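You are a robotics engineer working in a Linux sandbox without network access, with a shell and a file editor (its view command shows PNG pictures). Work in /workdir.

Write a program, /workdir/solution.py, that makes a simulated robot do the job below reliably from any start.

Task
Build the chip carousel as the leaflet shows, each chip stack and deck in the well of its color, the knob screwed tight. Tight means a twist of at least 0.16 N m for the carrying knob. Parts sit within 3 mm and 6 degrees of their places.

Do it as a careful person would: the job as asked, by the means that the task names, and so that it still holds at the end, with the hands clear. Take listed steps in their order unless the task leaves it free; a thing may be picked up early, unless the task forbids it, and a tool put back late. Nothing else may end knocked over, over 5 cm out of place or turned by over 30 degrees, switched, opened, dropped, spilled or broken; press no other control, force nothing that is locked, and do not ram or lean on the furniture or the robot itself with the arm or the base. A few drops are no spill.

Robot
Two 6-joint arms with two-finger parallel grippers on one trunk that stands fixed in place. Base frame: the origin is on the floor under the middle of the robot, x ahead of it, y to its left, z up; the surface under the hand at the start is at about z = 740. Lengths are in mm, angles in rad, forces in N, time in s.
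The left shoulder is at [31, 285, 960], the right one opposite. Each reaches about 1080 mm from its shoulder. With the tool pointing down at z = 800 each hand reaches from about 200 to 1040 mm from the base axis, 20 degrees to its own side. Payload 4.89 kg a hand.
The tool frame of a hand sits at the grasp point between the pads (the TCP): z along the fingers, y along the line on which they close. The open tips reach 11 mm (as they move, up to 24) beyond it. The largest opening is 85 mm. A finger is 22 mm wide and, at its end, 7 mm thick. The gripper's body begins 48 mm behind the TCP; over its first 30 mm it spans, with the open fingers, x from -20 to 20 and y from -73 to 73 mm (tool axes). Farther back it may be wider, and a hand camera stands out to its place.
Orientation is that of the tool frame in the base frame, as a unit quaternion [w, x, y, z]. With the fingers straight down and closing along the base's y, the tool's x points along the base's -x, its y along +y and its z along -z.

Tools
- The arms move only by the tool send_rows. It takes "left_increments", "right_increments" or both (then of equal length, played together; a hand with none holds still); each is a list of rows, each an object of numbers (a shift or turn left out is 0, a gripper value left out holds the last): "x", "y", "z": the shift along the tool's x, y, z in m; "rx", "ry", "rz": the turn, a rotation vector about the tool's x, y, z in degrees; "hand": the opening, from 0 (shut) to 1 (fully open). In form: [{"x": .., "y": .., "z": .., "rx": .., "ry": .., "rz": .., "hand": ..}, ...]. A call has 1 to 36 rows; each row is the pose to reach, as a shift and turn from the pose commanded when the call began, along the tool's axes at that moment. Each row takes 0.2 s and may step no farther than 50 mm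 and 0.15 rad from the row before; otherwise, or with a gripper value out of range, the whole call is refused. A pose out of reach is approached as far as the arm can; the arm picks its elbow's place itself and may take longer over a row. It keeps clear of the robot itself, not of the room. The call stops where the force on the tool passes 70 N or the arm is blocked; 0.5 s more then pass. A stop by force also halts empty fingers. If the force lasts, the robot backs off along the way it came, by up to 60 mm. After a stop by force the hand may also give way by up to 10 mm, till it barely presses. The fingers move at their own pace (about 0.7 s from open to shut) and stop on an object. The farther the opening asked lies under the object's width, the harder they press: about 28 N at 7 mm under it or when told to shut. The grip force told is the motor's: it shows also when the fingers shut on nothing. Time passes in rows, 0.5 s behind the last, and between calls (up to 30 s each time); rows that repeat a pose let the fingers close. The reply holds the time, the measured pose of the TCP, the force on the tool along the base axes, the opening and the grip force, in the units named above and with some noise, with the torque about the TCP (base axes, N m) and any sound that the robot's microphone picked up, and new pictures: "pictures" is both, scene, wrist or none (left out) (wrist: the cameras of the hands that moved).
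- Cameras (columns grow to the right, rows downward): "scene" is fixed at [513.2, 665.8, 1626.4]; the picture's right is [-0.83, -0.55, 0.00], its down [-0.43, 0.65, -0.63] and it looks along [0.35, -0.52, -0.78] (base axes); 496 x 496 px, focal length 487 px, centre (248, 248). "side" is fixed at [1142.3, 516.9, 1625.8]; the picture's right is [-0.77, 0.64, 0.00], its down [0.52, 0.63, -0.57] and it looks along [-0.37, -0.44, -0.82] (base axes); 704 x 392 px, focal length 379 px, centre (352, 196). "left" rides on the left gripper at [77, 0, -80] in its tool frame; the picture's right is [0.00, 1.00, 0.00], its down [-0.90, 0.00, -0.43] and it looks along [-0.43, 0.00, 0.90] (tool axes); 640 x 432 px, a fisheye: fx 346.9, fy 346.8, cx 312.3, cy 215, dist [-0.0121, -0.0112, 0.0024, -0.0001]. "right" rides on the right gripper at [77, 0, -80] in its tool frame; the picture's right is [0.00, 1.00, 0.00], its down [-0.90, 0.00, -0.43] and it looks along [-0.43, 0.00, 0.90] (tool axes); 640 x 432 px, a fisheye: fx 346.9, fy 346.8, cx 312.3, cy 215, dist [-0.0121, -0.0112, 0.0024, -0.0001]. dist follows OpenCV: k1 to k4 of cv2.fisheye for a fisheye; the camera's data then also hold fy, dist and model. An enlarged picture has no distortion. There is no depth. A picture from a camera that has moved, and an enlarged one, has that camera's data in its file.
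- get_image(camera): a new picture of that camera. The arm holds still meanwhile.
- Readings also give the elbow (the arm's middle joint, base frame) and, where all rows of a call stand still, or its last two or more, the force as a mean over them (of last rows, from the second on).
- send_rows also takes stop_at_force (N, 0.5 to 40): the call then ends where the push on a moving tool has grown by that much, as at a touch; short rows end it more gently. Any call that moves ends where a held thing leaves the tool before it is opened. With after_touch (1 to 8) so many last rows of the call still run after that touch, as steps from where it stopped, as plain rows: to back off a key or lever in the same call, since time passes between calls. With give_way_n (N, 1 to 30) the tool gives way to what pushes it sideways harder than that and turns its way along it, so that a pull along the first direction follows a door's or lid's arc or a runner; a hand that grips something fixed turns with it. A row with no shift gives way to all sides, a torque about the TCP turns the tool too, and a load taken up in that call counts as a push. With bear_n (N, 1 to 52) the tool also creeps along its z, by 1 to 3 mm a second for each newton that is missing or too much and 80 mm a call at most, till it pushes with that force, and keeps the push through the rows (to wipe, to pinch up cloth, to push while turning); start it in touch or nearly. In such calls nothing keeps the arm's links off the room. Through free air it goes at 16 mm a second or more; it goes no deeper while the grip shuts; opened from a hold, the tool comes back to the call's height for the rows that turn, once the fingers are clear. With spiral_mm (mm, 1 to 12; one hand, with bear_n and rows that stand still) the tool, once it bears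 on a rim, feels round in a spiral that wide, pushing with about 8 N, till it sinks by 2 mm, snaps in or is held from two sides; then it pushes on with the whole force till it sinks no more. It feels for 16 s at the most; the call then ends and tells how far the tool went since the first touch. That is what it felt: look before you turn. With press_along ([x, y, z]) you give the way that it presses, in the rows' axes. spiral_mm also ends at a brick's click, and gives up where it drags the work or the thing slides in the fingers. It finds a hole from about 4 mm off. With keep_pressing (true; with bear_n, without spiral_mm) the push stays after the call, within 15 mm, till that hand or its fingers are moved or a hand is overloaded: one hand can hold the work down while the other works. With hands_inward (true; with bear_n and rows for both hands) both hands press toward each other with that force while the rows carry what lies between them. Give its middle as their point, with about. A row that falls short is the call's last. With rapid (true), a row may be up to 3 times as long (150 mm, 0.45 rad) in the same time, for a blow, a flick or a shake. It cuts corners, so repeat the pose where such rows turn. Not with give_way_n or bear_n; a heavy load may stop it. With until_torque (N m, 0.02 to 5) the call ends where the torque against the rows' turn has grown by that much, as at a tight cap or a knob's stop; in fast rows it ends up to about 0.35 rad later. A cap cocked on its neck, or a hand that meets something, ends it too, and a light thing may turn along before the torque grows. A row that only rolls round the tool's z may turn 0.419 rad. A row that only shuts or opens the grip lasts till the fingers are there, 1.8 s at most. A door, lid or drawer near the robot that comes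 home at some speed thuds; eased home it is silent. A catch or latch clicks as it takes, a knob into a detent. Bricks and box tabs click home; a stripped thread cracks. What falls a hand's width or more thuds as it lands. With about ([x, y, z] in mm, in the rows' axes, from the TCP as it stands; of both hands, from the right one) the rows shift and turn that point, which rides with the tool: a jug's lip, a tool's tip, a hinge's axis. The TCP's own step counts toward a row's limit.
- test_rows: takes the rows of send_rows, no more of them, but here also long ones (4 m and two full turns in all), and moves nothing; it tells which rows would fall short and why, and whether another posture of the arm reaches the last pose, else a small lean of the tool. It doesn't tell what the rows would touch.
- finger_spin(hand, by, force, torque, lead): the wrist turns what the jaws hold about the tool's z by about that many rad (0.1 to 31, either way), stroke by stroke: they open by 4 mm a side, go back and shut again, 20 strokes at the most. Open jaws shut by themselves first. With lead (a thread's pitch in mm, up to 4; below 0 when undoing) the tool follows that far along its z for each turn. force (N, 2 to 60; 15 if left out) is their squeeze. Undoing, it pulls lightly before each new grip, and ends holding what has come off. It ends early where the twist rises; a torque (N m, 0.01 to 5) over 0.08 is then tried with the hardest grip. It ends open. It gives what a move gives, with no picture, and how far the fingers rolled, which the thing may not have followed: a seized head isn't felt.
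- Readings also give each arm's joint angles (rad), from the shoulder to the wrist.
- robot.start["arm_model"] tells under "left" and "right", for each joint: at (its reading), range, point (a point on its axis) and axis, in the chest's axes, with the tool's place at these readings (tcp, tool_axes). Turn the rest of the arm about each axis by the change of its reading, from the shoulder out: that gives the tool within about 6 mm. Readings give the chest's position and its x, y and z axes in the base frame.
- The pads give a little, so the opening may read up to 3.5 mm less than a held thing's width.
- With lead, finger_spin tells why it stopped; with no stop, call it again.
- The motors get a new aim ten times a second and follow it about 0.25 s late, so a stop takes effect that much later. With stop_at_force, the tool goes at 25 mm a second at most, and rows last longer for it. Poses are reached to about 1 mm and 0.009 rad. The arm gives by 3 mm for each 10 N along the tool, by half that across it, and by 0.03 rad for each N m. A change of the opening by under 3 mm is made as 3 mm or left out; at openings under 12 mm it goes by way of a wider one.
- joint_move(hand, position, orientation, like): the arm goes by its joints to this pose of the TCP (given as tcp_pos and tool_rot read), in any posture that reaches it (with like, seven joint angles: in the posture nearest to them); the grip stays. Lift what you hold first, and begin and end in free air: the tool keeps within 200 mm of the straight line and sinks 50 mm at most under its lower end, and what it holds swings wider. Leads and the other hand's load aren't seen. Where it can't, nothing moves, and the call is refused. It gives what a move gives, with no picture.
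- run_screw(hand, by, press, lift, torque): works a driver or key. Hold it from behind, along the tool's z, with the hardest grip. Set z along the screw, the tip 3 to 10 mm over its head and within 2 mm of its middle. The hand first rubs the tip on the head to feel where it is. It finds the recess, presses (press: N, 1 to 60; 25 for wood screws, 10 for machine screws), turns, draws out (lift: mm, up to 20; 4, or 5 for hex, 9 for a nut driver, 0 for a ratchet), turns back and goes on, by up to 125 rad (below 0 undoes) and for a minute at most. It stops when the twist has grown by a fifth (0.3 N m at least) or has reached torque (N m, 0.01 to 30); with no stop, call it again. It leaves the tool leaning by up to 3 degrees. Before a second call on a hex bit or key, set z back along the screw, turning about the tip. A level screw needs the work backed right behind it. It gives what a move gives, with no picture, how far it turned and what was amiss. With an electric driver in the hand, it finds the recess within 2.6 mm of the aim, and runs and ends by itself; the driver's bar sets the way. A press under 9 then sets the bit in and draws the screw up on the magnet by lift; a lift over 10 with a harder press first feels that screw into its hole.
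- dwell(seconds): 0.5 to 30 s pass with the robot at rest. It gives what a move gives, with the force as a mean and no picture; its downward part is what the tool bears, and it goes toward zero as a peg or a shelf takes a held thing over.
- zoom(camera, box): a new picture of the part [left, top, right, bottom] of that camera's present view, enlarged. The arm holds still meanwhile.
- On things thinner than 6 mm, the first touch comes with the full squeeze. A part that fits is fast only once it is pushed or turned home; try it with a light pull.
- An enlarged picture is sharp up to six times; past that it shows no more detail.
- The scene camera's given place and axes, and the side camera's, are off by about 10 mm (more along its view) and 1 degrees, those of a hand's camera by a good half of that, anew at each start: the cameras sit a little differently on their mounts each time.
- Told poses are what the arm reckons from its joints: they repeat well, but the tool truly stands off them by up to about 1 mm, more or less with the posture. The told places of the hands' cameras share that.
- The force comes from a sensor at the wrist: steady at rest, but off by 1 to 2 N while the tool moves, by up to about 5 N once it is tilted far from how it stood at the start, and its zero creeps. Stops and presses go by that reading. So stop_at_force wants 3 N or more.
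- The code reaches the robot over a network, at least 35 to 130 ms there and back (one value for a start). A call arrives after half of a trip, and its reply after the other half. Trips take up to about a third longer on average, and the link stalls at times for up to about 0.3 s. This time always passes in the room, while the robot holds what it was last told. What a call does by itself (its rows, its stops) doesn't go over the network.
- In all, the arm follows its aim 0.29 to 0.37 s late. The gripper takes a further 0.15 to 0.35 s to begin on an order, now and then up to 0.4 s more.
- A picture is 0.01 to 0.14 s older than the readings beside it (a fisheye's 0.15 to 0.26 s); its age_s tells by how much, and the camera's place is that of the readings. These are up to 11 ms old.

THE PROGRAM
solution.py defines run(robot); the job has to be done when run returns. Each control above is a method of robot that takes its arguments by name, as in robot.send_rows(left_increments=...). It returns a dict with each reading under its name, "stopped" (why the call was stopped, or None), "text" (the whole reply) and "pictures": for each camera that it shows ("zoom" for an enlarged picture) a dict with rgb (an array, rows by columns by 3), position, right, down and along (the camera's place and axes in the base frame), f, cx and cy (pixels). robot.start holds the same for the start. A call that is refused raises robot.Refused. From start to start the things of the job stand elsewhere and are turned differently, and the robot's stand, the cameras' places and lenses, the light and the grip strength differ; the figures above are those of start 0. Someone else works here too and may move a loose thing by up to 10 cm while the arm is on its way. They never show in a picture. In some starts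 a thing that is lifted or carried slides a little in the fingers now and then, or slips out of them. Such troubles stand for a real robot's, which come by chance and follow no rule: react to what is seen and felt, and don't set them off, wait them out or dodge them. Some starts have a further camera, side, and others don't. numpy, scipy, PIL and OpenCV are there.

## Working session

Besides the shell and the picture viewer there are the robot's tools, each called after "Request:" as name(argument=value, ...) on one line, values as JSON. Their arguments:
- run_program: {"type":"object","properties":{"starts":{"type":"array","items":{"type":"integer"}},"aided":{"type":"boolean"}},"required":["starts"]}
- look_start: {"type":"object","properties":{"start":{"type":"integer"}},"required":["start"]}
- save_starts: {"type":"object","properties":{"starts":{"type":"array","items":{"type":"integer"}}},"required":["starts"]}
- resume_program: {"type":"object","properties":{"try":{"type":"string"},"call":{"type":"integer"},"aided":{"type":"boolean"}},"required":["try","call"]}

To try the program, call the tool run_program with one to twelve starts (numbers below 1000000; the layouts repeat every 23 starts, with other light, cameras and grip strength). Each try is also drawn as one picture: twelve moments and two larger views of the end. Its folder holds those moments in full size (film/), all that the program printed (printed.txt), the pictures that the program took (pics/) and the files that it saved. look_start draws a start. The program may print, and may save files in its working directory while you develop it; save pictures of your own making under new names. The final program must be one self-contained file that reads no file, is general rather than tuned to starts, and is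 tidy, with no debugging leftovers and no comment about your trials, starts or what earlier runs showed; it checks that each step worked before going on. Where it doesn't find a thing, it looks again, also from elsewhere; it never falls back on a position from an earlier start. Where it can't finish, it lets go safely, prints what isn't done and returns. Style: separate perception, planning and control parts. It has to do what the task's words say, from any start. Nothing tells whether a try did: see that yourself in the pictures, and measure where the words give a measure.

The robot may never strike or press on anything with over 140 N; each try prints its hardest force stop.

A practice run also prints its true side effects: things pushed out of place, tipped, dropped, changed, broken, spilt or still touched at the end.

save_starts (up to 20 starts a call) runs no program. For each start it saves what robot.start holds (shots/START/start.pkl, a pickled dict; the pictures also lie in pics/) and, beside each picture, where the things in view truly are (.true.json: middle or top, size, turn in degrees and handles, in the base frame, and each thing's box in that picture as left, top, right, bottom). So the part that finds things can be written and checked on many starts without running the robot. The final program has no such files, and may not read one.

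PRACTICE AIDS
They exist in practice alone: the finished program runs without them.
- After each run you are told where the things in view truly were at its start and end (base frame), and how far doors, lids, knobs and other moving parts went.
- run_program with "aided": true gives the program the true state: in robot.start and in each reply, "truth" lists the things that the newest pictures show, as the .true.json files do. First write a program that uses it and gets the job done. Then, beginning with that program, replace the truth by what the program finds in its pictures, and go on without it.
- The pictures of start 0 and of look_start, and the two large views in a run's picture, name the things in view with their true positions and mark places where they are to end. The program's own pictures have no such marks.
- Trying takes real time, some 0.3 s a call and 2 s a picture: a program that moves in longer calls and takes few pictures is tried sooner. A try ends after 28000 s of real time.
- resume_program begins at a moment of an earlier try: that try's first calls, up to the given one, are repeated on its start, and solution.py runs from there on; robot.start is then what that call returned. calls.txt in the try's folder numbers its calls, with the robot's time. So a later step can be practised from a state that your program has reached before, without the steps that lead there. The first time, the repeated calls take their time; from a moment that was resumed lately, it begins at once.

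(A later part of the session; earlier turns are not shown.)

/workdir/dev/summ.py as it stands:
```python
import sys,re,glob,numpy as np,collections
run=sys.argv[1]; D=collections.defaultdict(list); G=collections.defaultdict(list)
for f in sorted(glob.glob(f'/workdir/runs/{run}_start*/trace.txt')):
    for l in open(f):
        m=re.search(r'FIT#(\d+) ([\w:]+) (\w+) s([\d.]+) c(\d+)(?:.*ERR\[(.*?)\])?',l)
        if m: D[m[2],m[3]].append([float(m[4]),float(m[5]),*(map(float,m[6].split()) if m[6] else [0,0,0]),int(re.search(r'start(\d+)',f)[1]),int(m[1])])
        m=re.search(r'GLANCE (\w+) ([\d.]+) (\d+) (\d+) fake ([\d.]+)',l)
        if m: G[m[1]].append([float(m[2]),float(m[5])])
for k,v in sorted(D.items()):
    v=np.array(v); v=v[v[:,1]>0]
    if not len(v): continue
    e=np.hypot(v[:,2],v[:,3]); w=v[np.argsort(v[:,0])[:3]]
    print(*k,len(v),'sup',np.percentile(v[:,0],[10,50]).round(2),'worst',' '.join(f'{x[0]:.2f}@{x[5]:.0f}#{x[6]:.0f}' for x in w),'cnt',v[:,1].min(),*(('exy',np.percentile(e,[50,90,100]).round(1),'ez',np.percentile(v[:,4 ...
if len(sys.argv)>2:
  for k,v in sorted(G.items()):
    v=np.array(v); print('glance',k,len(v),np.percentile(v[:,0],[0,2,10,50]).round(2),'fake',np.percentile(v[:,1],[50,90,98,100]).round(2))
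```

Request:
run_program(starts=[0,25,26,30,41,31], aided=true)

```text
start 0: the program ran to its end; ended at 1199 s after 520 calls; force stops 0; side effects: none; picture: runs/012_start0/film.png
truly, at the start (base frame, mm): carousel foot middle [805.0, 100.0, 818.0], turned -90.0 degrees; ball race middle [591.0, 155.0, 745.0], turned 1.0 degrees; chip stack middle [602.0, -98.0, 760.0], turned 26.0 degrees; chip stack middle [633.0, 2.0, 760.0], turned 173.0 degrees; chip stack middle [726.0, -221.0, 760.0], turned -70.0 degrees; chip stack middle [668.0, 127.0, 760.0], turned -154.0 degrees; chip stack middle [749.0, -97.0, 760.0], turned 146.0 degrees; chip stack middle [930.0, -158.0, 760.0], turned -159.0 degrees; card deck middle [912.0, -56.0, 785.0], turned 61.0 degrees; card deck middle [932.0, -282.0, 785.0], turned -145.0 degrees; chip drum middle [709.0, 412.0, 790.0], turned 149.0 degrees; deck cover middle [936.0, 280.0, 748.0], turned -77.0 degrees; carrying knob middle [954.0, 123.0, 753.0], turned -128.0 degrees
truly, at the end (base frame, mm): carousel foot middle [805.0, 100.0, 818.0], turned -90.0 degrees; ball race middle [806.0, 100.0, 763.0], turned -15.0 degrees; chip stack middle [769.0, 163.0, 815.0], turned 136.0 degrees; chip stack middle [732.0, 99.0, 815.0], turned -14.0 degrees; chip stack middle [770.0, 35.0, 815.0], turned -105.0 degrees; chip stack middle [844.0, 36.0, 815.0], turned 112.0 degrees; chip stack middle [881.0, 100.0, 815.0], turned 165.0 degrees; chip stack middle [842.0, 164.0, 815.0], turned -78.0 degrees; card deck middle [831.0, 115.0, 819.0], turned 121.0 degrees; card deck middle [781.0, 85.0, 819.0], turned -59.0 degrees; chip drum middle [806.0, 100.0, 818.0], turned 121.0 degrees; deck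 cover middle [805.0, 100.0, 876.0], turned -105.0 degrees; carrying knob middle [805.0, 100.0, 898.0], turned -51.0 degrees
The carousel is built and its knob is tight.
calls 520 cpu 77

start 25: the program ran to its end; ended at 1177 s after 479 calls; force stops 0; side effects: none; picture: runs/012_start25/film.png
truly, at the start (base frame, mm): carousel foot middle [505.0, -47.0, 818.0], turned -39.0 degrees; ball race middle [477.0, 166.0, 745.0], turned -151.0 degrees; chip stack middle [689.0, -71.0, 760.0], turned 29.0 degrees; chip stack middle [424.0, -256.0, 760.0], turned -50.0 degrees; chip stack middle [771.0, -9.0, 760.0], turned -173.0 degrees; chip stack middle [573.0, -354.0, 760.0], turned -48.0 degrees; chip stack middle [702.0, -217.0, 760.0], turned 22.0 degrees; chip stack middle [797.0, -110.0, 760.0], turned 70.0 degrees; card deck middle [519.0, -231.0, 785.0], turned -88.0 degrees; card deck middle [883.0, -265.0, 785.0], turned 120.0 degrees; chip drum middle [537.0, 450.0, 790.0], turned -32.0 degrees; deck cover middle [771.0, 176.0, 748.0], turned -82.0 degrees; carrying knob middle [555.0, 259.0, 753.0], turned -124.0 degrees; leaflet middle [957.0, 55.0, 873.0], turned -90.0 degrees
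truly, at the end (base frame, mm): carousel foot middle [505.0, -47.0, 818.0], turned -39.0 degrees; ball race middle [505.0, -47.0, 763.0], turned -170.0 degrees; chip stack middle [525.0, -119.0, 815.0], turned 165.0 degrees; chip stack middle [578.0, -66.0, 815.0], turned -165.0 degrees; chip stack middle [559.0, 6.0, 815.0], turned -118.0 degrees; chip stack middle [486.0, 24.0, 815.0], turned -15.0 degrees; chip stack middle [435.0, -28.0, 815.0], turned -14.0 degrees; chip stack middle [454.0, -100.0, 815.0], turned 30.0 degrees; card deck middle [478.0, -54.0, 819.0], turned -75.0 degrees; card deck middle [534.0, -39.0, 819.0], turned 106.0 degrees; chip drum middle [506.0, -47.0, 818.0], turned -75.0 degrees; deck cover middle [505.0, -47.0, 876.0], turned -97.0 degrees; carrying knob middle [505.0, -47.0, 898.0], turned 44.0 degrees
The carousel is built and its knob is tight.
calls 479 cpu 79

start 26: the program ran to its end; ended at 1187 s after 514 calls; force stops 0; side effects: none; picture: runs/012_start26/film.png
truly, at the start (base frame, mm): carousel foot middle [738.0, 206.0, 818.0], turned -89.0 degrees; ball race middle [727.0, 364.0, 745.0], turned -94.0 degrees; chip stack middle [556.0, 3.0, 760.0], turned 44.0 degrees; chip stack middle [914.0, 10.0, 760.0], turned 82.0 degrees; chip stack middle [822.0, -174.0, 760.0], turned -150.0 degrees; chip stack middle [652.0, -172.0, 760.0], turned -50.0 degrees; chip stack middle [915.0, 181.0, 760.0], turned -53.0 degrees; chip stack middle [918.0, -82.0, 760.0], turned -101.0 degrees; card deck middle [782.0, 46.0, 785.0], turned -83.0 degrees; card deck middle [564.0, 249.0, 785.0], turned 170.0 degrees; chip drum middle [720.0, 567.0, 790.0], turned -77.0 degrees; deck cover middle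 [923.0, 364.0, 748.0], turned -170.0 degrees; carrying knob middle [895.0, 83.0, 753.0], turned 108.0 degrees
truly, at the end (base frame, mm): carousel foot middle [738.0, 206.0, 818.0], turned -89.0 degrees; ball race middle [738.0, 206.0, 763.0], turned -93.0 degrees; chip stack middle [705.0, 140.0, 815.0], turned 48.0 degrees; chip stack middle [779.0, 143.0, 815.0], turned 23.0 degrees; chip stack middle [812.0, 209.0, 815.0], turned -162.0 degrees; chip stack middle [773.0, 271.0, 815.0], turned -125.0 degrees; chip stack middle [699.0, 268.0, 815.0], turned 174.0 degrees; chip stack middle [665.0, 202.0, 815.0], turned 12.0 degrees; card deck middle [713.0, 219.0, 819.0], turned -117.0 degrees; card deck middle [765.0, 193.0, 819.0], turned 63.0 degrees; chip drum middle [738.0, 206.0, 818.0], turned -117.0 degrees; deck cover middle [738.0, 207.0, 876.0], turned 168.0 degrees; carrying knob middle [738.0, 206.0, 898.0], turned 120.0 degrees
The carousel is built and its knob is tight.
calls 514 cpu 90

start 30: the program ran to its end; ended at 1201 s after 518 calls; force stops 0; side effects: none; picture: runs/012_start30/film.png
truly, at the start (base frame, mm): carousel foot middle [805.0, 50.0, 818.0], turned -90.0 degrees; ball race middle [973.0, 22.0, 745.0], turned -167.0 degrees; chip stack middle [688.0, -342.0, 760.0], turned -32.0 degrees; chip stack middle [790.0, -167.0, 760.0], turned -6.0 degrees; chip stack middle [961.0, -73.0, 760.0], turned -159.0 degrees; chip stack middle [648.0, 144.0, 760.0], turned -124.0 degrees; chip stack middle [815.0, -286.0, 760.0], turned 95.0 degrees; chip stack middle [644.0, -253.0, 760.0], turned 54.0 degrees; card deck middle [678.0, 2.0, 785.0], turned 70.0 degrees; card deck middle [916.0,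 -294.0, 785.0], turned -123.0 degrees; chip drum middle [746.0, 355.0, 790.0], turned 55.0 degrees; deck cover middle [975.0, 163.0, 748.0], turned -82.0 degrees; carrying knob middle [908.0, -172.0, 753.0], turned 164.0 degrees
truly, at the end (base frame, mm): carousel foot middle [805.0, 50.0, 818.0], turned -90.0 degrees; ball race middle [804.0, 49.0, 763.0], turned -142.0 degrees; chip stack middle [875.0, 73.0, 815.0], turned -131.0 degrees; chip stack middle [819.0, 122.0, 815.0], turned 155.0 degrees; chip stack middle [750.0, 98.0, 815.0], turned -171.0 degrees; chip stack middle [736.0, 25.0, 815.0], turned -173.0 degrees; chip stack middle [791.0, -24.0, 815.0], turned -99.0 degrees; chip stack middle [861.0, 1.0, 815.0], turned -102.0 degrees; card deck middle [814.0, 22.0, 819.0], turned 20.0 degrees; card deck middle [795.0, 76.0, 819.0], turned -160.0 degrees; chip drum middle [805.0, 49.0, 818.0], turned 19.0 degrees; deck cover middle [805.0, 49.0, 876.0], turned -93.0 degrees; carrying knob middle [805.0, 50.0, 898.0], turned 168.0 degrees
drum: it slipped out of the fingers
The carousel is built and its knob is tight.
calls 518 cpu 78

start 41: the program ran to its end; ended at 1120 s after 485 calls; force stops 0; side effects: none; picture: runs/012_start41/film.png
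truly, at the start (base frame, mm): carousel foot middle [749.0, 203.0, 818.0], turned -89.0 degrees; ball race middle [589.0, 276.0, 745.0], turned 153.0 degrees; chip stack middle [747.0, 50.0, 760.0], turned -33.0 degrees; chip stack middle [956.0, -12.0, 760.0], turned 41.0 degrees; chip stack middle [931.0, -137.0, 760.0], turned 12.0 degrees; chip stack middle [970.0, 119.0, 760.0], turned -34.0 degrees; chip stack middle [698.0, -187.0, 760.0], turned 18.0 degrees; chip stack middle [882.0, 188.0, 760.0], turned 138.0 degrees; card deck middle [548.0, -43.0, 785.0], turned -26.0 degrees; card deck middle [867.0, 8.0, 785.0], turned -103.0 degrees; chip drum middle [694.0, 462.0, 790.0], turned 95.0 degrees; deck cover middle [926.0, 347.0, 748.0], turned -78.0 degrees; carrying knob middle [893.0, 93.0, 753.0], turned -176.0 degrees
truly, at the end (base frame, mm): carousel foot middle [749.0, 203.0, 818.0], turned -89.0 degrees; ball race middle [749.0, 203.0, 763.0], turned 153.0 degrees; chip stack middle [756.0, 276.0, 815.0], turned -112.0 degrees; chip stack middle [689.0, 246.0, 815.0], turned -50.0 degrees; chip stack middle [682.0, 172.0, 815.0], turned -156.0 degrees; chip stack middle [742.0, 128.0, 815.0], turned 124.0 degrees; chip stack middle [810.0, 161.0, 815.0], turned -141.0 degrees; chip stack middle [816.0, 233.0, 815.0], turned -90.0 degrees; card deck middle [778.0, 199.0, 819.0], turned 84.0 degrees; card deck middle [721.0, 205.0, 819.0], turned -95.0 degrees; chip drum middle [749.0, 203.0, 818.0], turned 84.0 degrees; deck cover middle [749.0, 203.0, 876.0], turned -96.0 degrees; carrying knob middle [749.0, 203.0, 898.0], turned -177.0 degrees
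blue deck: the black stack isn't where it was
The carousel is built and its knob is tight.
calls 485 cpu 79

start 31: the program ran to its end; ended at 635 s after 359 calls; force stops 0; side effects: cc deck red is still touched; picture: runs/012_start31/film.png
truly, at the start (base frame, mm): carousel foot middle [805.0, 150.0, 818.0], turned -90.0 degrees; ball race middle [559.0, 199.0, 745.0], turned 94.0 degrees; chip stack middle [762.0, -234.0, 760.0], turned 100.0 degrees; chip stack middle [759.0, -125.0, 760.0], turned -146.0 degrees; chip stack middle [604.0, 85.0, 760.0], turned 14.0 degrees; chip stack middle [1011.0, 72.0, 760.0], turned 1.0 degrees; chip stack middle [615.0, -149.0, 760.0], turned 73.0 degrees; chip stack middle [742.0, 284.0, 760.0], turned 85.0 degrees; card deck middle [871.0, -99.0, 785.0], turned -89.0 degrees; card deck middle [937.0, -77.0, 785.0], turned -111.0 degrees; chip drum middle [726.0, 499.0, 790.0], turned 146.0 degrees; deck cover middle [958.0, 323.0, 748.0], turned -92.0 degrees; carrying knob middle [739.0, 2.0, 753.0], turned -69.0 degrees
truly, at the end (base frame, mm): carousel foot middle [805.0, 150.0, 818.0], turned -90.0 degrees; ball race middle [805.0, 150.0, 763.0], turned 95.0 degrees; chip stack middle [762.0, -234.0, 760.0], turned 100.0 degrees; chip stack middle [759.0, -125.0, 760.0], turned -146.0 degrees; chip stack middle [604.0, 85.0, 760.0], turned 14.0 degrees; chip stack middle [1011.0, 72.0, 760.0], turned 1.0 degrees; chip stack middle [615.0, -149.0, 760.0], turned 73.0 degrees; chip stack middle [742.0, 284.0, 760.0], turned 85.0 degrees; card deck middle [451.0, 501.0, 1071.0], turned -73.0 degrees; card deck middle [781.0, 136.0, 819.0], turned -60.0 degrees; chip drum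 middle [806.0, 150.0, 818.0], turned 120.0 degrees; deck cover middle [958.0, 323.0, 748.0], turned -92.0 degrees; carrying knob middle [739.0, 2.0, 753.0], turned -69.0 degrees
red deck: the fingers shut to 70 mm instead of 59 mm
red deck: the fingers shut to 70 mm instead of 59 mm
red deck: the fingers shut to 70 mm instead of 59 mm
red deck: the fingers shut to 70 mm instead of 59 mm
red deck: the fingers shut to 70 mm instead of 59 mm
red deck: the fingers shut to 70 mm instead of 59 mm
red deck: the fingers shut to 71 mm instead of 59 mm
red deck: the fingers shut to 71 mm instead of 59 mm
red deck: the fingers shut to 70 mm instead of 59 mm
red deck: the fingers shut to 72 mm instead of 59 mm
Stopped: found no way to set in the red deck
Not done: red deck, white stack, red stack, blue stack, green stack, yellow stack, black stack, cover, knob
calls 359 cpu 68
```

View /workdir/runs/012_start0/film.png

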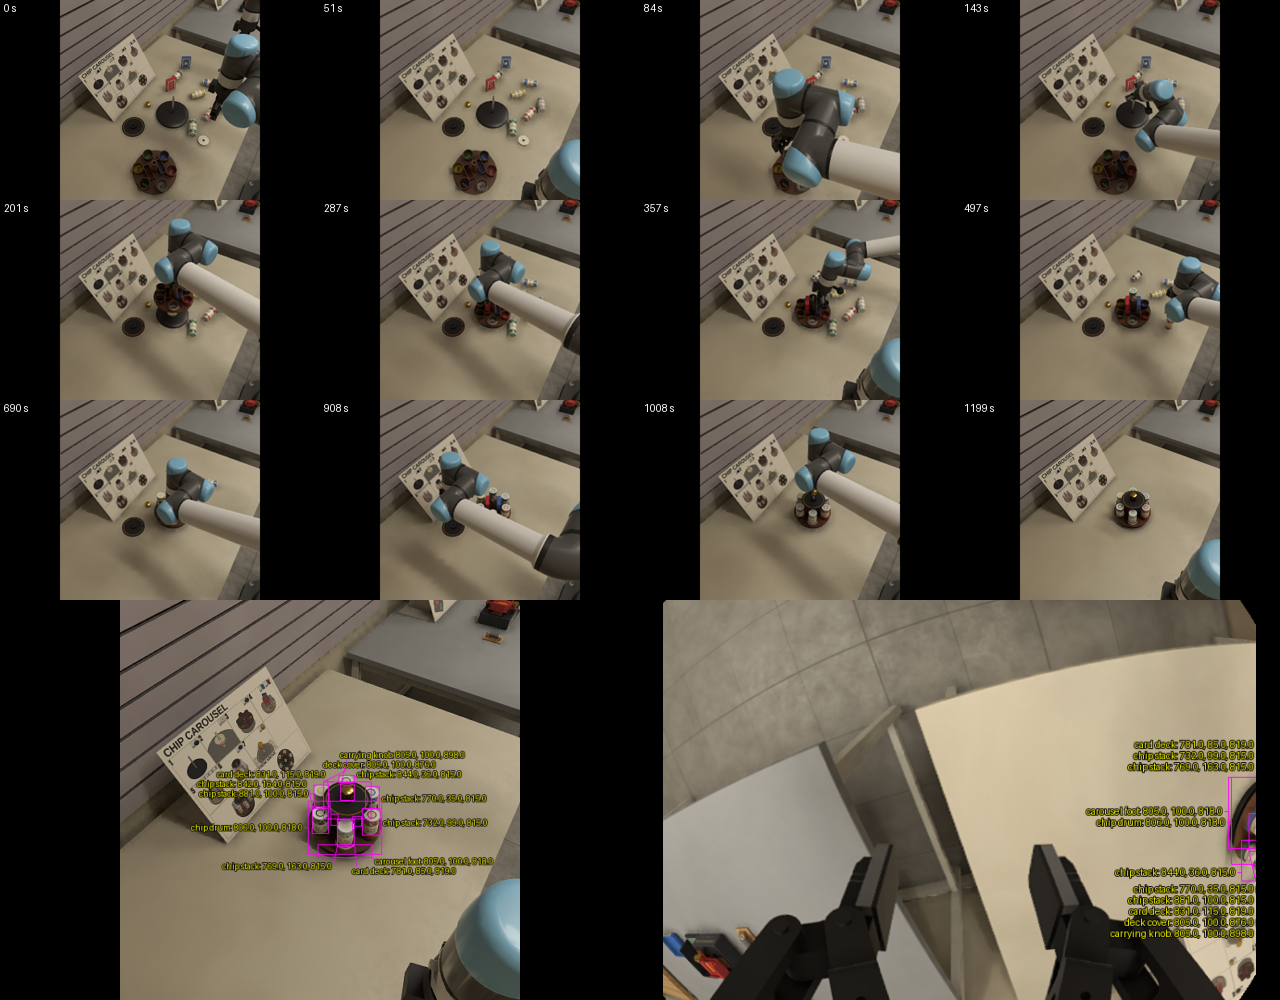

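```bash
cd /workdir; grep -A14 '^SCREW' runs/012_start0/trace.txt | cut -c1-420; grep -h 'finger' runs/012_start*/trace.txt | cut -c1-260; grep -n -m1 -A45 'INSTALL red deck' runs/012_start31/trace.txt | cut -c1-200
```

```text
SCREW left  
  514 t1016.5 l send_r n23 {'stop_at_force': 4.0} at[804.3  99.8 919.5] w31.7 F[ 0.1 -0.8  0.4] T[ 8. 11.  0.] stopped in row 17 (left hand): TOUCH
  515 t1087.3 l finger n0 {'hand': 'left', 'by': 31, 'torque': 0.25, 'lead': 1.25} at[804.8  99.9 916.6] w47.3 F[0.4 1.  0.8] T[-16.   8.  -1.] 
    TEXT fingers rolled: 18.326 | strokes: 7
  516 t1154.3 l finger n0 {'hand': 'left', 'by': 31, 'torque': 0.25, 'lead': 1.25} at[804.7  99.6 915.2] w47.5 F[ 0.3 -0.3  0.5] T[ 1.  7. -2.] 
    TEXT fingers rolled: 15.708 | strokes: 6
  517 t1191.1 l finger n0 {'hand': 'left', 'by': 31, 'torque': 0.25, 'lead': 1.25} at[805.6  99.4 914.9] w47.5 F[ 0.3 -0.7  0.3] T[ 8.  6. -1.] the twist at the wrist rose to the torque asked for
    TEXT fingers rolled: 3.473 | strokes: 4 | stopped: the twist at the wrist rose to the torque asked for
  518 t1193.3 l send_r n7  at[805.2  99.6 964.9] w47.5 F[ 0.5 -0.1 -0.1] T[-2.  9. -2.] 
  FIT#124 seat:is_seated KNOB s0.91 c73 at[803.3 100.5 899.5] d[-1.9  0.2  2.6] r[ 0.   1.6 -0. ] ERR[-1.7  0.5  1.5] tilt0/1.6
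  520 t1198.8 l send_r n23  at[ 450.9  499.7 1080.3] w47.5 F[1.1 0.1 1. ] T[-4. 16. -1.] 
  515 t1087.3 l finger n0 {'hand': 'left', 'by': 31, 'torque': 0.25, 'lead': 1.25} at[804.8  99.9 916.6] w47.3 F[0.4 1.  0.8] T[-16.   8.  -1.] 
    TEXT fingers rolled: 18.326 | strokes: 7
  516 t1154.3 l finger n0 {'hand': 'left', 'by': 31, 'torque': 0.25, 'lead': 1.25} at[804.7  99.6 915.2] w47.5 F[ 0.3 -0.3  0.5] T[ 1.  7. -2.] 
    TEXT fingers rolled: 15.708 | strokes: 6
  517 t1191.1 l finger n0 {'hand': 'left', 'by': 31, 'torque': 0.25, 'lead': 1.25} at[805.6  99.4 914.9] w47.5 F[ 0.3 -0.7  0.3] T[ 8.  6. -1.] the twist at the wrist rose to the torque asked for
    TEXT fingers rolled: 3.473 | strokes: 4 | stopped: the twist at the wrist rose to the torque asked for
  474 t1064.2 l finger n0 {'hand': 'left', 'by': 31, 'torque': 0.25, 'lead': 1.25} at[505.3 -47.6 920.6] w47.6 F[ 0.6 -0.7  0.2] T[ 9. 10.  2.] 
    TEXT fingers rolled: 18.5 | strokes: 7
  475 t1129.8 l finger n0 {'hand': 'left', 'by': 31, 'torque': 0.25, 'lead': 1.25} at[505.4 -47.2 918.1] w47.6 F[ 0.9 -0.4 -0.6] T[ 4. 14.  1.] 
    TEXT fingers rolled: 15.708 | strokes: 6
  476 t1168.7 l finger n0 {'hand': 'left', 'by': 31, 'torque': 0.25, 'lead': 1.25} at[505.2 -47.6 917.7] w47.6 F[ 0.5 -0.2 -0.3] T[2. 9. 1.] the twist at the wrist rose to the torque asked for
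    TEXT fingers rolled: 5.358 | strokes: 4 | stopped: the twist at the wrist rose to the torque asked for
  509 t1078.7 l finger n0 {'hand': 'left', 'by': 31, 'torque': 0.25, 'lead': 1.25} at[737.4 206.4 917.5] w47.6 F[-0.4 -0.2  0.9] T[ 2. -4. -2.] 
    TEXT fingers rolled: 18.326 | strokes: 7
  510 t1144.1 l finger n0 {'hand': 'left', 'by': 31, 'torque': 0.25, 'lead': 1.25} at[737.7 206.3 915.7] w47.6 F[0.  0.2 0.4] T[-6.  3. -1.] 
    TEXT fingers rolled: 15.708 | strokes: 6
  511 t1180.7 l finger n0 {'hand': 'left', 'by': 31, 'torque': 0.25, 'lead': 1.25} at[737.7 206.3 915.1] w47.6 F[-0.1  0.2  0.5] T[-3.  1. -1.] the twist at the wrist rose to the torque asked for
    TEXT fingers rolled: 3.491 | strokes: 4 | stopped: the twist at the wrist rose to the torque asked for
!! set_in it slipped out of the fingers
  513 t1092.0 r finger n0 {'hand': 'right', 'by': 31, 'torque': 0.25, 'lead': 1.25} at[804.5  48.5 915.3] w48.0 F[0.1 0.  0.8] T[5. 1. 1.] 
    TEXT fingers rolled: 18.326 | strokes: 7
  514 t1156.9 r finger n0 {'hand': 'right', 'by': 31, 'torque': 0.25, 'lead': 1.25} at[804.9  48.9 912.9] w47.5 F[ 1.1 -0.2 -0.5] T[ 6. 14.  1.] 
    TEXT fingers rolled: 15.708 | strokes: 6
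  515 t1192.6 r finger n0 {'hand': 'right', 'by': 31, 'torque': 0.25, 'lead': 1.25} at[804.5  49.  911.8] w47.5 F[ 0.2  0.2 -0.5] T[1. 4. 0.] the twist at the wrist rose to the torque asked for
    TEXT fingers rolled: 3.176 | strokes: 4 | stopped: the twist at the wrist rose to the torque asked for
!! pick the fingers shut to 70 mm instead of 59 mm
!! pick the fingers shut to 70 mm instead of 59 mm
!! pick the fingers shut to 70 mm instead of 59 mm
!! pick the fingers shut to 70 mm instead of 59 mm
!! pick the fingers shut to 70 mm instead of 59 mm
!! pick the fingers shut to 70 mm instead of 59 mm
!! pick the fingers shut to 71 mm instead of 59 mm
!! pick the fingers shut to 71 mm instead of 59 mm
!! pick the fingers shut to 70 mm instead of 59 mm
!! pick the fingers shut to 72 mm instead of 59 mm
  480 t1012.4 l finger n0 {'hand': 'left', 'by': 31, 'torque': 0.25, 'lead': 1.25} at[749.5 204.7 916.8] w47.6 F[-0.3  0.2  0.9] T[-2. -6. -1.] 
    TEXT fingers rolled: 18.326 | strokes: 7
  481 t1077.8 l finger n0 {'hand': 'left', 'by': 31, 'torque': 0.25, 'lead': 1.25} at[749.  204.2 915.2] w47.6 F[-0.3  0.2  0.4] T[ 0. -5. -2.] 
    TEXT fingers rolled: 15.708 | strokes: 6
  482 t1113.2 l finger n0 {'hand': 'left', 'by': 31, 'torque': 0.25, 'lead': 1.25} at[748.9 204.3 914.6] w47.6 F[-0.5 -0.2  0.1] T[ 5. -8.  0.] the twist at the wrist rose to the torque asked for
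    TEXT fingers rolled: 3.543 | strokes: 4 | stopped: the twist at the wrist rose to the torque asked for
100:INSTALL red deck
101-INSPECT red deck
102-  102 t224.8 l send_r n10  at[821.7 -81.6 919.2] w35.9 F[ 0.8 -0.1  0.4] T[ 0. 16. -3.] 
103-  FIT#19 rest:inspect DECK s0.78 c284 at[870.2 -98.6 785.4] d[-1.2 -0.1 -0.1] r[0.  0.  2.2] ERR[-0.8  0.4  0.4] tilt0/0.0
104-NEXT_TRANSFER red deck   
105-   -> left final=True cost0.7 w58.6 g(0, 0, 0) tilt20/20 to[828.1 164.9 819.4] 0.1s
106-PICK left red deck left
107-  104 t226.8 l send_r n1  at[821.6 -81.6 919.1] w73.9 F[ 0.8 -0.2  0.6] T[ 4. 16. -1.] 
108-  105 t228.7 l send_r n6  at[868.5 -99.2 885.8] w73.9 F[ 0.7 -0.1  0.8] T[ 0. 15.  0.] 
109-  GLANCE green_stack 0.65 240 355 fake 0.18
110-  FIT#20 rest:measure DECK s0.90 c198 at[870.9 -98.9 785.2] d[ 0.7 -0.3 -0.2] r[ 0.   0.  -0.2] ERR[-0.1  0.1  0.2] tilt0/0.0
111-  108 t230.5 l send_r n3  at[869.4 -98.4 885.9] w73.9 F[ 1.  -0.2  1. ] T[ 0. 17.  1.] 
112-  109 t236.4 l send_r n26 {'stop_at_force': 4.0} at[868.4 -99.2 792.5] w73.9 F[ 0.8 -0.1  1.1] T[ 1. 18.  0.] 
113-  FIT#21 rest:measure DECK s0.91 c147 at[870.6 -98.8 784.9] d[-0.3  0.2 -0.2] r[ 0.   0.  -0.1] ERR[-0.4  0.2 -0.1] tilt0/0.0
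114-  111 t238.2 l send_r n4 {'stop_at_force': 4.0} at[869.4 -99.5 789.7] w73.9 F[ 0.6 -0.2  0.8] T[ 2. 14.  1.] 
115-  112 t239.5 l send_r n1  at[869.4 -99.3 792.3] w69.9 F[0.4 0.7 5. ] T[11. 12.  3.] 
116-  113 t240.4 l send_r n1  at[869.4 -99.4 792.3] w69.5 F[0.  1.2 5.2] T[-1. 11.  2.] 
117-  114 t242.2 l send_r n1  at[869.4 -99.3 792.3] w73.5 F[ 0.8 -0.6  0.7] T[ 7. 15.  1.] 
118-!! pick the fingers shut to 70 mm instead of 59 mm
119-BACK_OFF
120-  115 t244.7 l send_r n9  at[869.2 -99.6 840. ] w73.5 F[ 0.9 -0.5  0.4] T[ 6. 16.  0.] 
121-FIND red deck
122-  116 t246.5 l send_r n5  at[817.7 -99.  906.9] w73.5 F[ 1.  -0.1  0.6] T[ 2. 17. -1.] 
123-  IDENTIFY red deck 1 (array([ 871.4, -100.1,  785.3]), array([0., 0., 1.]))
124-  FIT#22 find DECK s0.00 c0 at[ 871.4 -100.1  785.3] d[0. 0. 0.] r[0. 0. 0.] ERR[-0.6 -0.1  0.3] tilt0/0.0
125-INSPECT red deck
126-  118 t248.2 l send_r n3  at[ 818.3 -100.1  918.3] w73.5 F[ 0.9 -0.4  0.9] T[ 4. 17.  0.] 
127-  FIT#23 rest:inspect DECK s0.90 c216 at[871.4 -99.6 785. ] d[-0.   0.4 -0.3] r[0.  0.  0.5] ERR[-0.6  0.4  0. ] tilt0/0.0
128-NEXT_TRANSFER red deck   
129-   -> left final=True cost0.7 w58.6 g(0, 0, 0) tilt20/20 to[828.1 164.9 819.4] 0.1s
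130-PICK left red deck left
131-  120 t250.0 l send_r n4  at[870.2 -99.8 885.4] w73.5 F[ 0.9 -0.1  0.8] T[ 1. 17. -1.] 
132-  GLANCE green_stack 0.65 253 354 fake 0.18
133-  FIT#24 rest:measure DECK s0.91 c198 at[ 871.7 -100.   785.1] d[ 0.3 -0.4  0.1] r[ 0.   0.  -0.3] ERR[-0.3 -0.   0.1] tilt0/0.0
134-  123 t251.8 l send_r n3  at[870.1 -99.8 885.4] w73.5 F[ 0.9 -0.1  0.8] T[ 0. 17. -1.] 
135-  124 t257.7 l send_r n26 {'stop_at_force': 4.0} at[ 869.9 -100.   792.4] w73.5 F[ 0.9 -0.3  1. ] T[ 2. 18.  2.] 
136-  FIT#25 rest:measure DECK s0.92 c147 at[871.8 -99.7 784.9] d[ 0.   0.3 -0.3] r[0.  0.  0.2] ERR[-0.2  0.3 -0.1] tilt0/0.0
137-  126 t259.4 l send_r n4 {'stop_at_force': 4.0} at[ 869.6 -100.   790.1] w73.5 F[0.6 0.1 1.8] T[ 4. 15.  2.] 
138-  127 t260.9 l send_r n1  at[ 869.7 -100.3  792.3] w69.5 F[0.3 1.  5.2] T[-5. 19.  0.] 
139-  128 t261.9 l send_r n1  at[ 869.8 -100.2  792.3] w69.5 F[ 0.3 -0.3  4.7] T[-13.  23.  -5.] 
140-  129 t263.6 l send_r n1  at[ 869.8 -100.5  789.4] w74.5 F[ 0.9 -0.2  0.8] T[ 1. 17.  1.] 
141-!! pick the fingers shut to 70 mm instead of 59 mm
142-BACK_OFF
143-  130 t266.1 l send_r n9  at[ 869.7 -100.5  839.9] w74.5 F[ 0.8 -0.4  0.5] T[ 4. 15. -1.] 
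144-FIND red deck
145-  131 t267.9 l send_r n5  at[818.9 -99.9 908. ] w74.5 F[ 0.8 -0.4  0.8] T[ 5. 15.  1.] 
```

```bash
cd /workdir; grep -B14 -A22 -m1 '!! set_in' runs/012_start30/trace.txt | cut -c1-200;  grep -B8 -A12 -m1 '!! ' runs/012_start41/trace.txt | cut -c1-200; python3 dev/summ.py 012 g; grep -h -c spiral runs/012_*/trace.txt
```

```text
PICK left drum left
  71 t164.8 l send_r n1  at[732.7 357.  907.1] w36.3 F[ 0.2 -0.4 -0.1] T[3. 2. 0.] 
  72 t166.1 l send_r n3  at[746.1 356.8 895.2] w36.3 F[-0.3  0.1 -0.7] T[-6. -1.  0.] 
  GLANCE green_stack 0.84 241 304 fake 0.17
  FIT#10 rest:measure DRUM s0.85 c854 at[746.5 356.6 789.7] d[ 0.1  0.1 -0.3] r[0. 0. 0.] ERR[ 0.5  1.6 -0.3] tilt0/0.0
  75 t168.2 l send_r n3  at[746.9 357.  894.4] w36.3 F[-0.5  0.3  0. ] T[ -9. -10.  -1.] 
  76 t172.3 l send_r n17 {'stop_at_force': 4.0} at[746.5 356.2 836.3] w36.3 F[-0.2  0.2  0.3] T[-7. -3.  1.] 
  FIT#11 rest:measure DRUM s0.84 c724 at[746.5 356.5 789.9] d[ 0.1 -0.1  0.2] r[ 0.  0. -0.] ERR[ 0.5  1.5 -0.1] tilt0/0.0
  78 t174.2 l send_r n4 {'stop_at_force': 4.0} at[746.3 356.  834.1] w36.3 F[-0.2 -0.2  0.3] T[ 0. -1.  0.] 
  79 t175.5 l send_r n1  at[746.3 356.  834.1] w21.6 F[ 0.1 -0.1  0.4] T[-10.   4.  -3.] 
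  80 t176.4 l send_r n1  at[746.2 356.  834.1] w21.6 F[-0.1 -0.1  0. ] T[ 5. -3.  7.] 
  81 t178.7 l send_r n8  at[746.  356.2 894.7] w21.6 F[ 0.   0.2 -3.6] T[-5. -2. -3.] 
SET_IN left 
  82 t180.0 l send_r n16  at[750.7 347.7 994.9] w12.3 F[-0.1  0.4 -0.8] T[-9.  0.  0.] stopped in row 4 (left hand): the held thing left the tool
!! set_in it slipped out of the fingers
BACK_OFF
  83 t182.5 l send_r n9  at[ 750.6  347.7 1045.1] w12.3 F[-0.1  0.6 -0.9] T[-11.  -2.   0.] 
FIND drum
  84 t184.4 l send_r n6  at[771.  356.3 915.1] w12.3 F[-0.1  0.5  0.4] T[-11.  -3.   0.] 
  IDENTIFY drum 1 (array([747.5, 356. , 739.5]), array([0., 0., 1.]))
  FIT#12 find DRUM s0.00 c0 at[747.6 356.1 789.5] d[0. 0. 0.] r[0. 0. 0.] ERR[ 0.6  1.1 -0.5] tilt0/0.0
INSPECT drum
  86 t187.1 l send_r n6  at[733.4 361.3 907. ] w12.3 F[ 0.5 -0.2 -0.3] T[-1.  3. -2.] 
  FIT#13 rest:inspect DRUM s0.84 c805 at[747.7 356.3 790. ] d[0.1 0.2 0.5] r[0.  0.  0.1] ERR[0.7 1.3 0. ] tilt0/0.0
NEXT_TRANSFER drum   
   -> left final=True cost0.6 w22 g(0, 0, 85) tilt0/0 to[806.5  50.5 768.1] 0.1s
PICK left drum left
  88 t189.1 l send_r n1  at[733.5 361.3 906.9] w37.6 F[ 0.2 -0.5 -0.3] T[ 4. -2. -1.] 
  89 t190.8 l send_r n5  at[747.4 355.7 894.2] w37.6 F[-0.3  0.6  0.5] T[-11.  -2.  -2.] 
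  GLANCE green_stack 0.82 233 302 fake 0.19
  FIT#14 rest:measure DRUM s0.85 c851 at[747.6 356.3 789.9] d[-0.1 -0.  -0.2] r[ 0.  0. -0.] ERR[ 0.6  1.3 -0.1] tilt0/0.0
  92 t192.8 l send_r n3  at[747.8 356.8 895.3] w37.6 F[-0.3 -0.1 -0.2] T[-1. -3. -1.] 
  93 t196.9 l send_r n17 {'stop_at_force': 4.0} at[747.3 355.9 836.5] w37.6 F[-0.1  0.3  0.3] T[-6. -1.  0.] 
  FIT#15 rest:measure DRUM s0.84 c726 at[747.8 356.3 789.9] d[ 0.2 -0.  -0. ] r[0. 0. 0.] ERR[ 0.8  1.3 -0.1] tilt0/0.0
  95 t198.9 l send_r n4 {'stop_at_force': 4.0} at[748.5 356.1 834.2] w37.6 F[-0.5  0.4  0.7] T[-7. -5. -1.] 
  96 t200.2 l send_r n1  at[748.5 356.1 834.3] w21.1 F[-0.3  0.4  0.1] T[-17.  -4.   5.] 
  97 t201.1 l send_r n1  at[748.5 356.1 834.3] w21.1 F[-0.7  0.1  0.2] T[-3. -6. -6.] 
PICK left blue deck left
  105 t228.1 l send_r n1  at[817.3  23.9 917.6] w74.0 F[-0.5  0.3 -1.2] T[ -2. -10.  -1.] 
  106 t229.8 l send_r n5  at[866.2   9.8 885.6] w74.0 F[ 0.8 -0.2 -0.5] T[ 3. 12. -1.] 
  GLANCE blue_stack 0.81 254 300 fake 0.17
  GLANCE green_stack 0.80 262 283 fake 0.32
  GLANCE black_stack 0.18 243 264 fake 0.19
  FIT#20 gone STACK s0.18 c243 at[882.  189.8 759.2] d[-1.6  3.7  0. ] r[ 0.   0.  -2.8] ERR[-21.   20.8  -0.8] tilt90/90.0
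  GLANCE knob 0.80 74 235 fake 0.20
!! pick the black stack isn't where it was
BACK_OFF
  108 t232.9 l send_r n9  at[865.8   9.9 935.5] w74.0 F[-0.1  0.4 -0.6] T[-3. -3. -1.] 
FIND black stack
  109 t235.4 l send_r n8  at[869.6 191.1 916.7] w74.0 F[ 0.  -0.2 -0.7] T[3. 0. 1.] 
  IDENTIFY black stack 1 (array([901.5, 170.6, 759.6]), array([0.7, 0.7, 0. ]))
  FIT#21 find STACK s0.00 c0 at[901.5 170.6 759.3] d[0. 0. 0.] r[0. 0. 0.] ERR[-1.5  1.6 -0.7] tilt90/90.0
INSPECT black stack
  111 t237.2 l send_r n3  at[892.2 180.7 915.8] w74.0 F[ 0.   0.  -0.7] T[ 2. -2.  1.] 
  FIT#22 rest:inspect STACK s0.85 c235 at[902.2 170.7 759.3] d[0.7 0.1 0.1] r[ 0.  -0.   0.7] ERR[-0.8  1.7 -0.7] tilt90/90.0
NEXT_TRANSFER blue deck   
   -> left final=True cost0.1 w58.6 g(0, 0, 31) tilt10/10 to[718.9 207.1 819.5] 0.1s
PICK left blue deck left
gone STACK 1 sup [0.18 0.18] worst 0.18@41#20 cnt 243.0 exy [29.6 29.6 29.6] ez [-0.8 -0.8 -0.8]
held:measure_hold COVER 13 sup [0.85 0.89] worst 0.84@26#113 0.85@26#110 0.85@26#112 cnt 210.0 exy [0.8 1.4 1.7] ez [-1.3 -0.5  0. ]
held:measure_hold DECK 24 sup [0.86 0.94] worst 0.82@26#32 0.83@30#29 0.86@41#36 cnt 170.0 exy [1.3 1.7 2.2] ez [-2.7 -0.6  0.5]
held:measure_hold DRUM 16 sup [0.76 0.8 ] worst 0.75@0#14 0.75@31#16 0.76@31#14 cnt 652.0 exy [0.8 1.2 1.7] ez [-1.2 -0.3  0.6]
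held:measure_hold KNOB 11 sup [0.83 0.86] worst 0.78@26#119 0.83@25#112 0.83@41#116 cnt 46.0 exy [1.  1.2 1.3] ez [-1.4 -0.7  0.3]
held:measure_hold RACE 12 sup [0.71 0.76] worst 0.70@26#5 0.71@26#7 0.73@41#5 cnt 101.0 exy [0.5 1.5 1.6] ez [-1.4 -0.5  0.8]
held:measure_hold STACK 92 sup [0.76 0.86] worst 0.59@26#62 0.65@0#70 0.67@30#95 cnt 72.0 exy [1.2 1.8 2.5] ez [-1.7 -0.1  1.1]
rest:inspect COVER 5 sup [0.9  0.92] worst 0.90@26#106 0.91@30#108 0.92@25#100 cnt 310.0 exy [0.8 2.1 2.2] ez [-0.8 -0.5  0.4]
rest:inspect DECK 24 sup [0.39 0.89] worst 0.17@31#62 0.17@31#77 0.28@31#60 cnt 158.0 exy [ 1.1 21.8 88.7] ez [-123.7    0.4    1.1]
rest:inspect DRUM 7 sup [0.74 0.78] worst 0.70@26#9 0.76@31#9 0.76@41#9 cnt 805.0 exy [0.5 1.5 1.6] ez [-0.7 -0.2  0. ]
rest:inspect KNOB 5 sup [0.68 0.75] worst 0.66@26#115 0.71@0#114 0.75@30#116 cnt 70.0 exy [0.5 1.8 1.9] ez [-0.4 -0.2  1.2]
rest:inspect RACE 6 sup [0.85 0.9 ] worst 0.83@30#1 0.87@26#1 0.90@0#1 cnt 112.0 exy [0.7 1.4 1.4] ez [-0.3 -0.2  0.3]
rest:inspect STACK 31 sup [0.81 0.87] worst 0.79@30#64 0.80@0#72 0.80@26#34 cnt 216.0 exy [0.9 2.  2.2] ez [-1.2 -0.3  0.2]
rest:measure ASM 120 sup [0.65 0.75] worst 0.57@0#122 0.59@31#70 0.60@30#83 cnt 131.0 exy [1.  1.9 2.3] ez [-1.9 -0.1  0.4]
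rest:measure COVER 10 sup [0.88 0.9 ] worst 0.86@26#108 0.88@26#107 0.88@30#110 cnt 237.0 exy [0.9 1.9 2. ] ez [-0.9 -0.2  0.4]
rest:measure DECK 46 sup [0.88 0.91] worst 0.83@31#66 0.86@0#32 0.87@31#37 cnt 147.0 exy [0.9 1.3 1.6] ez [-1.5  0.   0.9]
rest:measure DRUM 14 sup [0.77 0.84] worst 0.77@26#11 0.77@31#11 0.78@26#10 cnt 690.0 exy [0.6 1.6 1.7] ez [-0.5 -0.3  0.1]
rest:measure KNOB 12 sup [0.66 0.77] worst 0.63@26#116 0.65@0#118 0.72@26#117 cnt 64.0 exy [0.8 1.9 2.1] ez [-0.9 -0.2  0.4]
rest:measure RACE 12 sup [0.69 0.76] worst 0.65@26#2 0.69@26#3 0.71@30#2 cnt 112.0 exy [0.8 1.1 1.2] ez [-1.  -0.5  0.2]
rest:measure STACK 124 sup [0.77 0.87] worst 0.55@26#61 0.69@26#63 0.69@26#64 cnt 78.0 exy [1.  1.7 2.5] ez [-2.1 -0.   1.1]
seat:is_seated COVER 5 sup [0.87 0.88] worst 0.87@26#114 0.88@0#113 0.88@30#115 cnt 280.0 exy [0.8 1.6 1.7] ez [-0.6 -0.2  0.2]
seat:is_seated DECK 11 sup [0.94 0.96] worst 0.94@30#41 0.94@26#33 0.95@30#30 cnt 151.0 exy [1.2 1.7 2.1] ez [-0.3  1.5  2.3]
seat:is_seated DRUM 6 sup [0.84 0.86] worst 0.83@26#17 0.84@0#18 0.84@31#18 cnt 900.0 exy [0.8 1.8 2. ] ez [-0.3 -0.2  0.1]
seat:is_seated KNOB 5 sup [0.84 0.9 ] worst 0.82@26#122 0.87@30#123 0.90@25#115 cnt 73.0 exy [1.5 2.1 2.2] ez [-0.2  0.8  1.5]
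seat:is_seated RACE 6 sup [0.9  0.92] worst 0.90@41#8 0.91@0#8 0.91@31#8 cnt 34.0 exy [0.9 1.6 2.1] ez [-1.   0.   0.7]
seat:is_seated STACK 30 sup [0.77 0.91] worst 0.68@25#44 0.70@26#69 0.74@41#48 cnt 159.0 exy [1.  2.1 2.5] ez [-0.4  1.   2.3]
glance black_stack 20 [0.18 0.34 0.65 0.78] fake [0.19 0.36 0.44 0.46]
glance blue_deck 1 [0.78 0.78 0.78 0.78] fake [0.37 0.37 0.37 0.37]
glance blue_stack 22 [0.52 0.56 0.64 0.76] fake [0.17 0.28 0.38 0.41]
glance cover 9 [0.39 0.4  0.45 0.54] fake [0.1  0.17 0.19 0.2 ]
glance drum 1 [0.63 0.63 0.63 0.63] fake [0.18 0.18 0.18 0.18]
glance green_stack 32 [0.51 0.56 0.62 0.76] fake [0.18 0.32 0.47 0.5 ]
glance knob 44 [0.67 0.68 0.71 0.79] fake [0.16 0.41 0.51 0.64]
glance red_stack 13 [0.64 0.65 0.68 0.78] fake [0.19 0.38 0.52 0.56]
glance white_stack 7 [0.56 0.56 0.57 0.59] fake [0.24 0.32 0.41 0.43]
glance yellow_stack 11 [0.46 0.49 0.62 0.82] fake [0.16 0.36 0.39 0.4 ]
2
0
1
1
1
2
```

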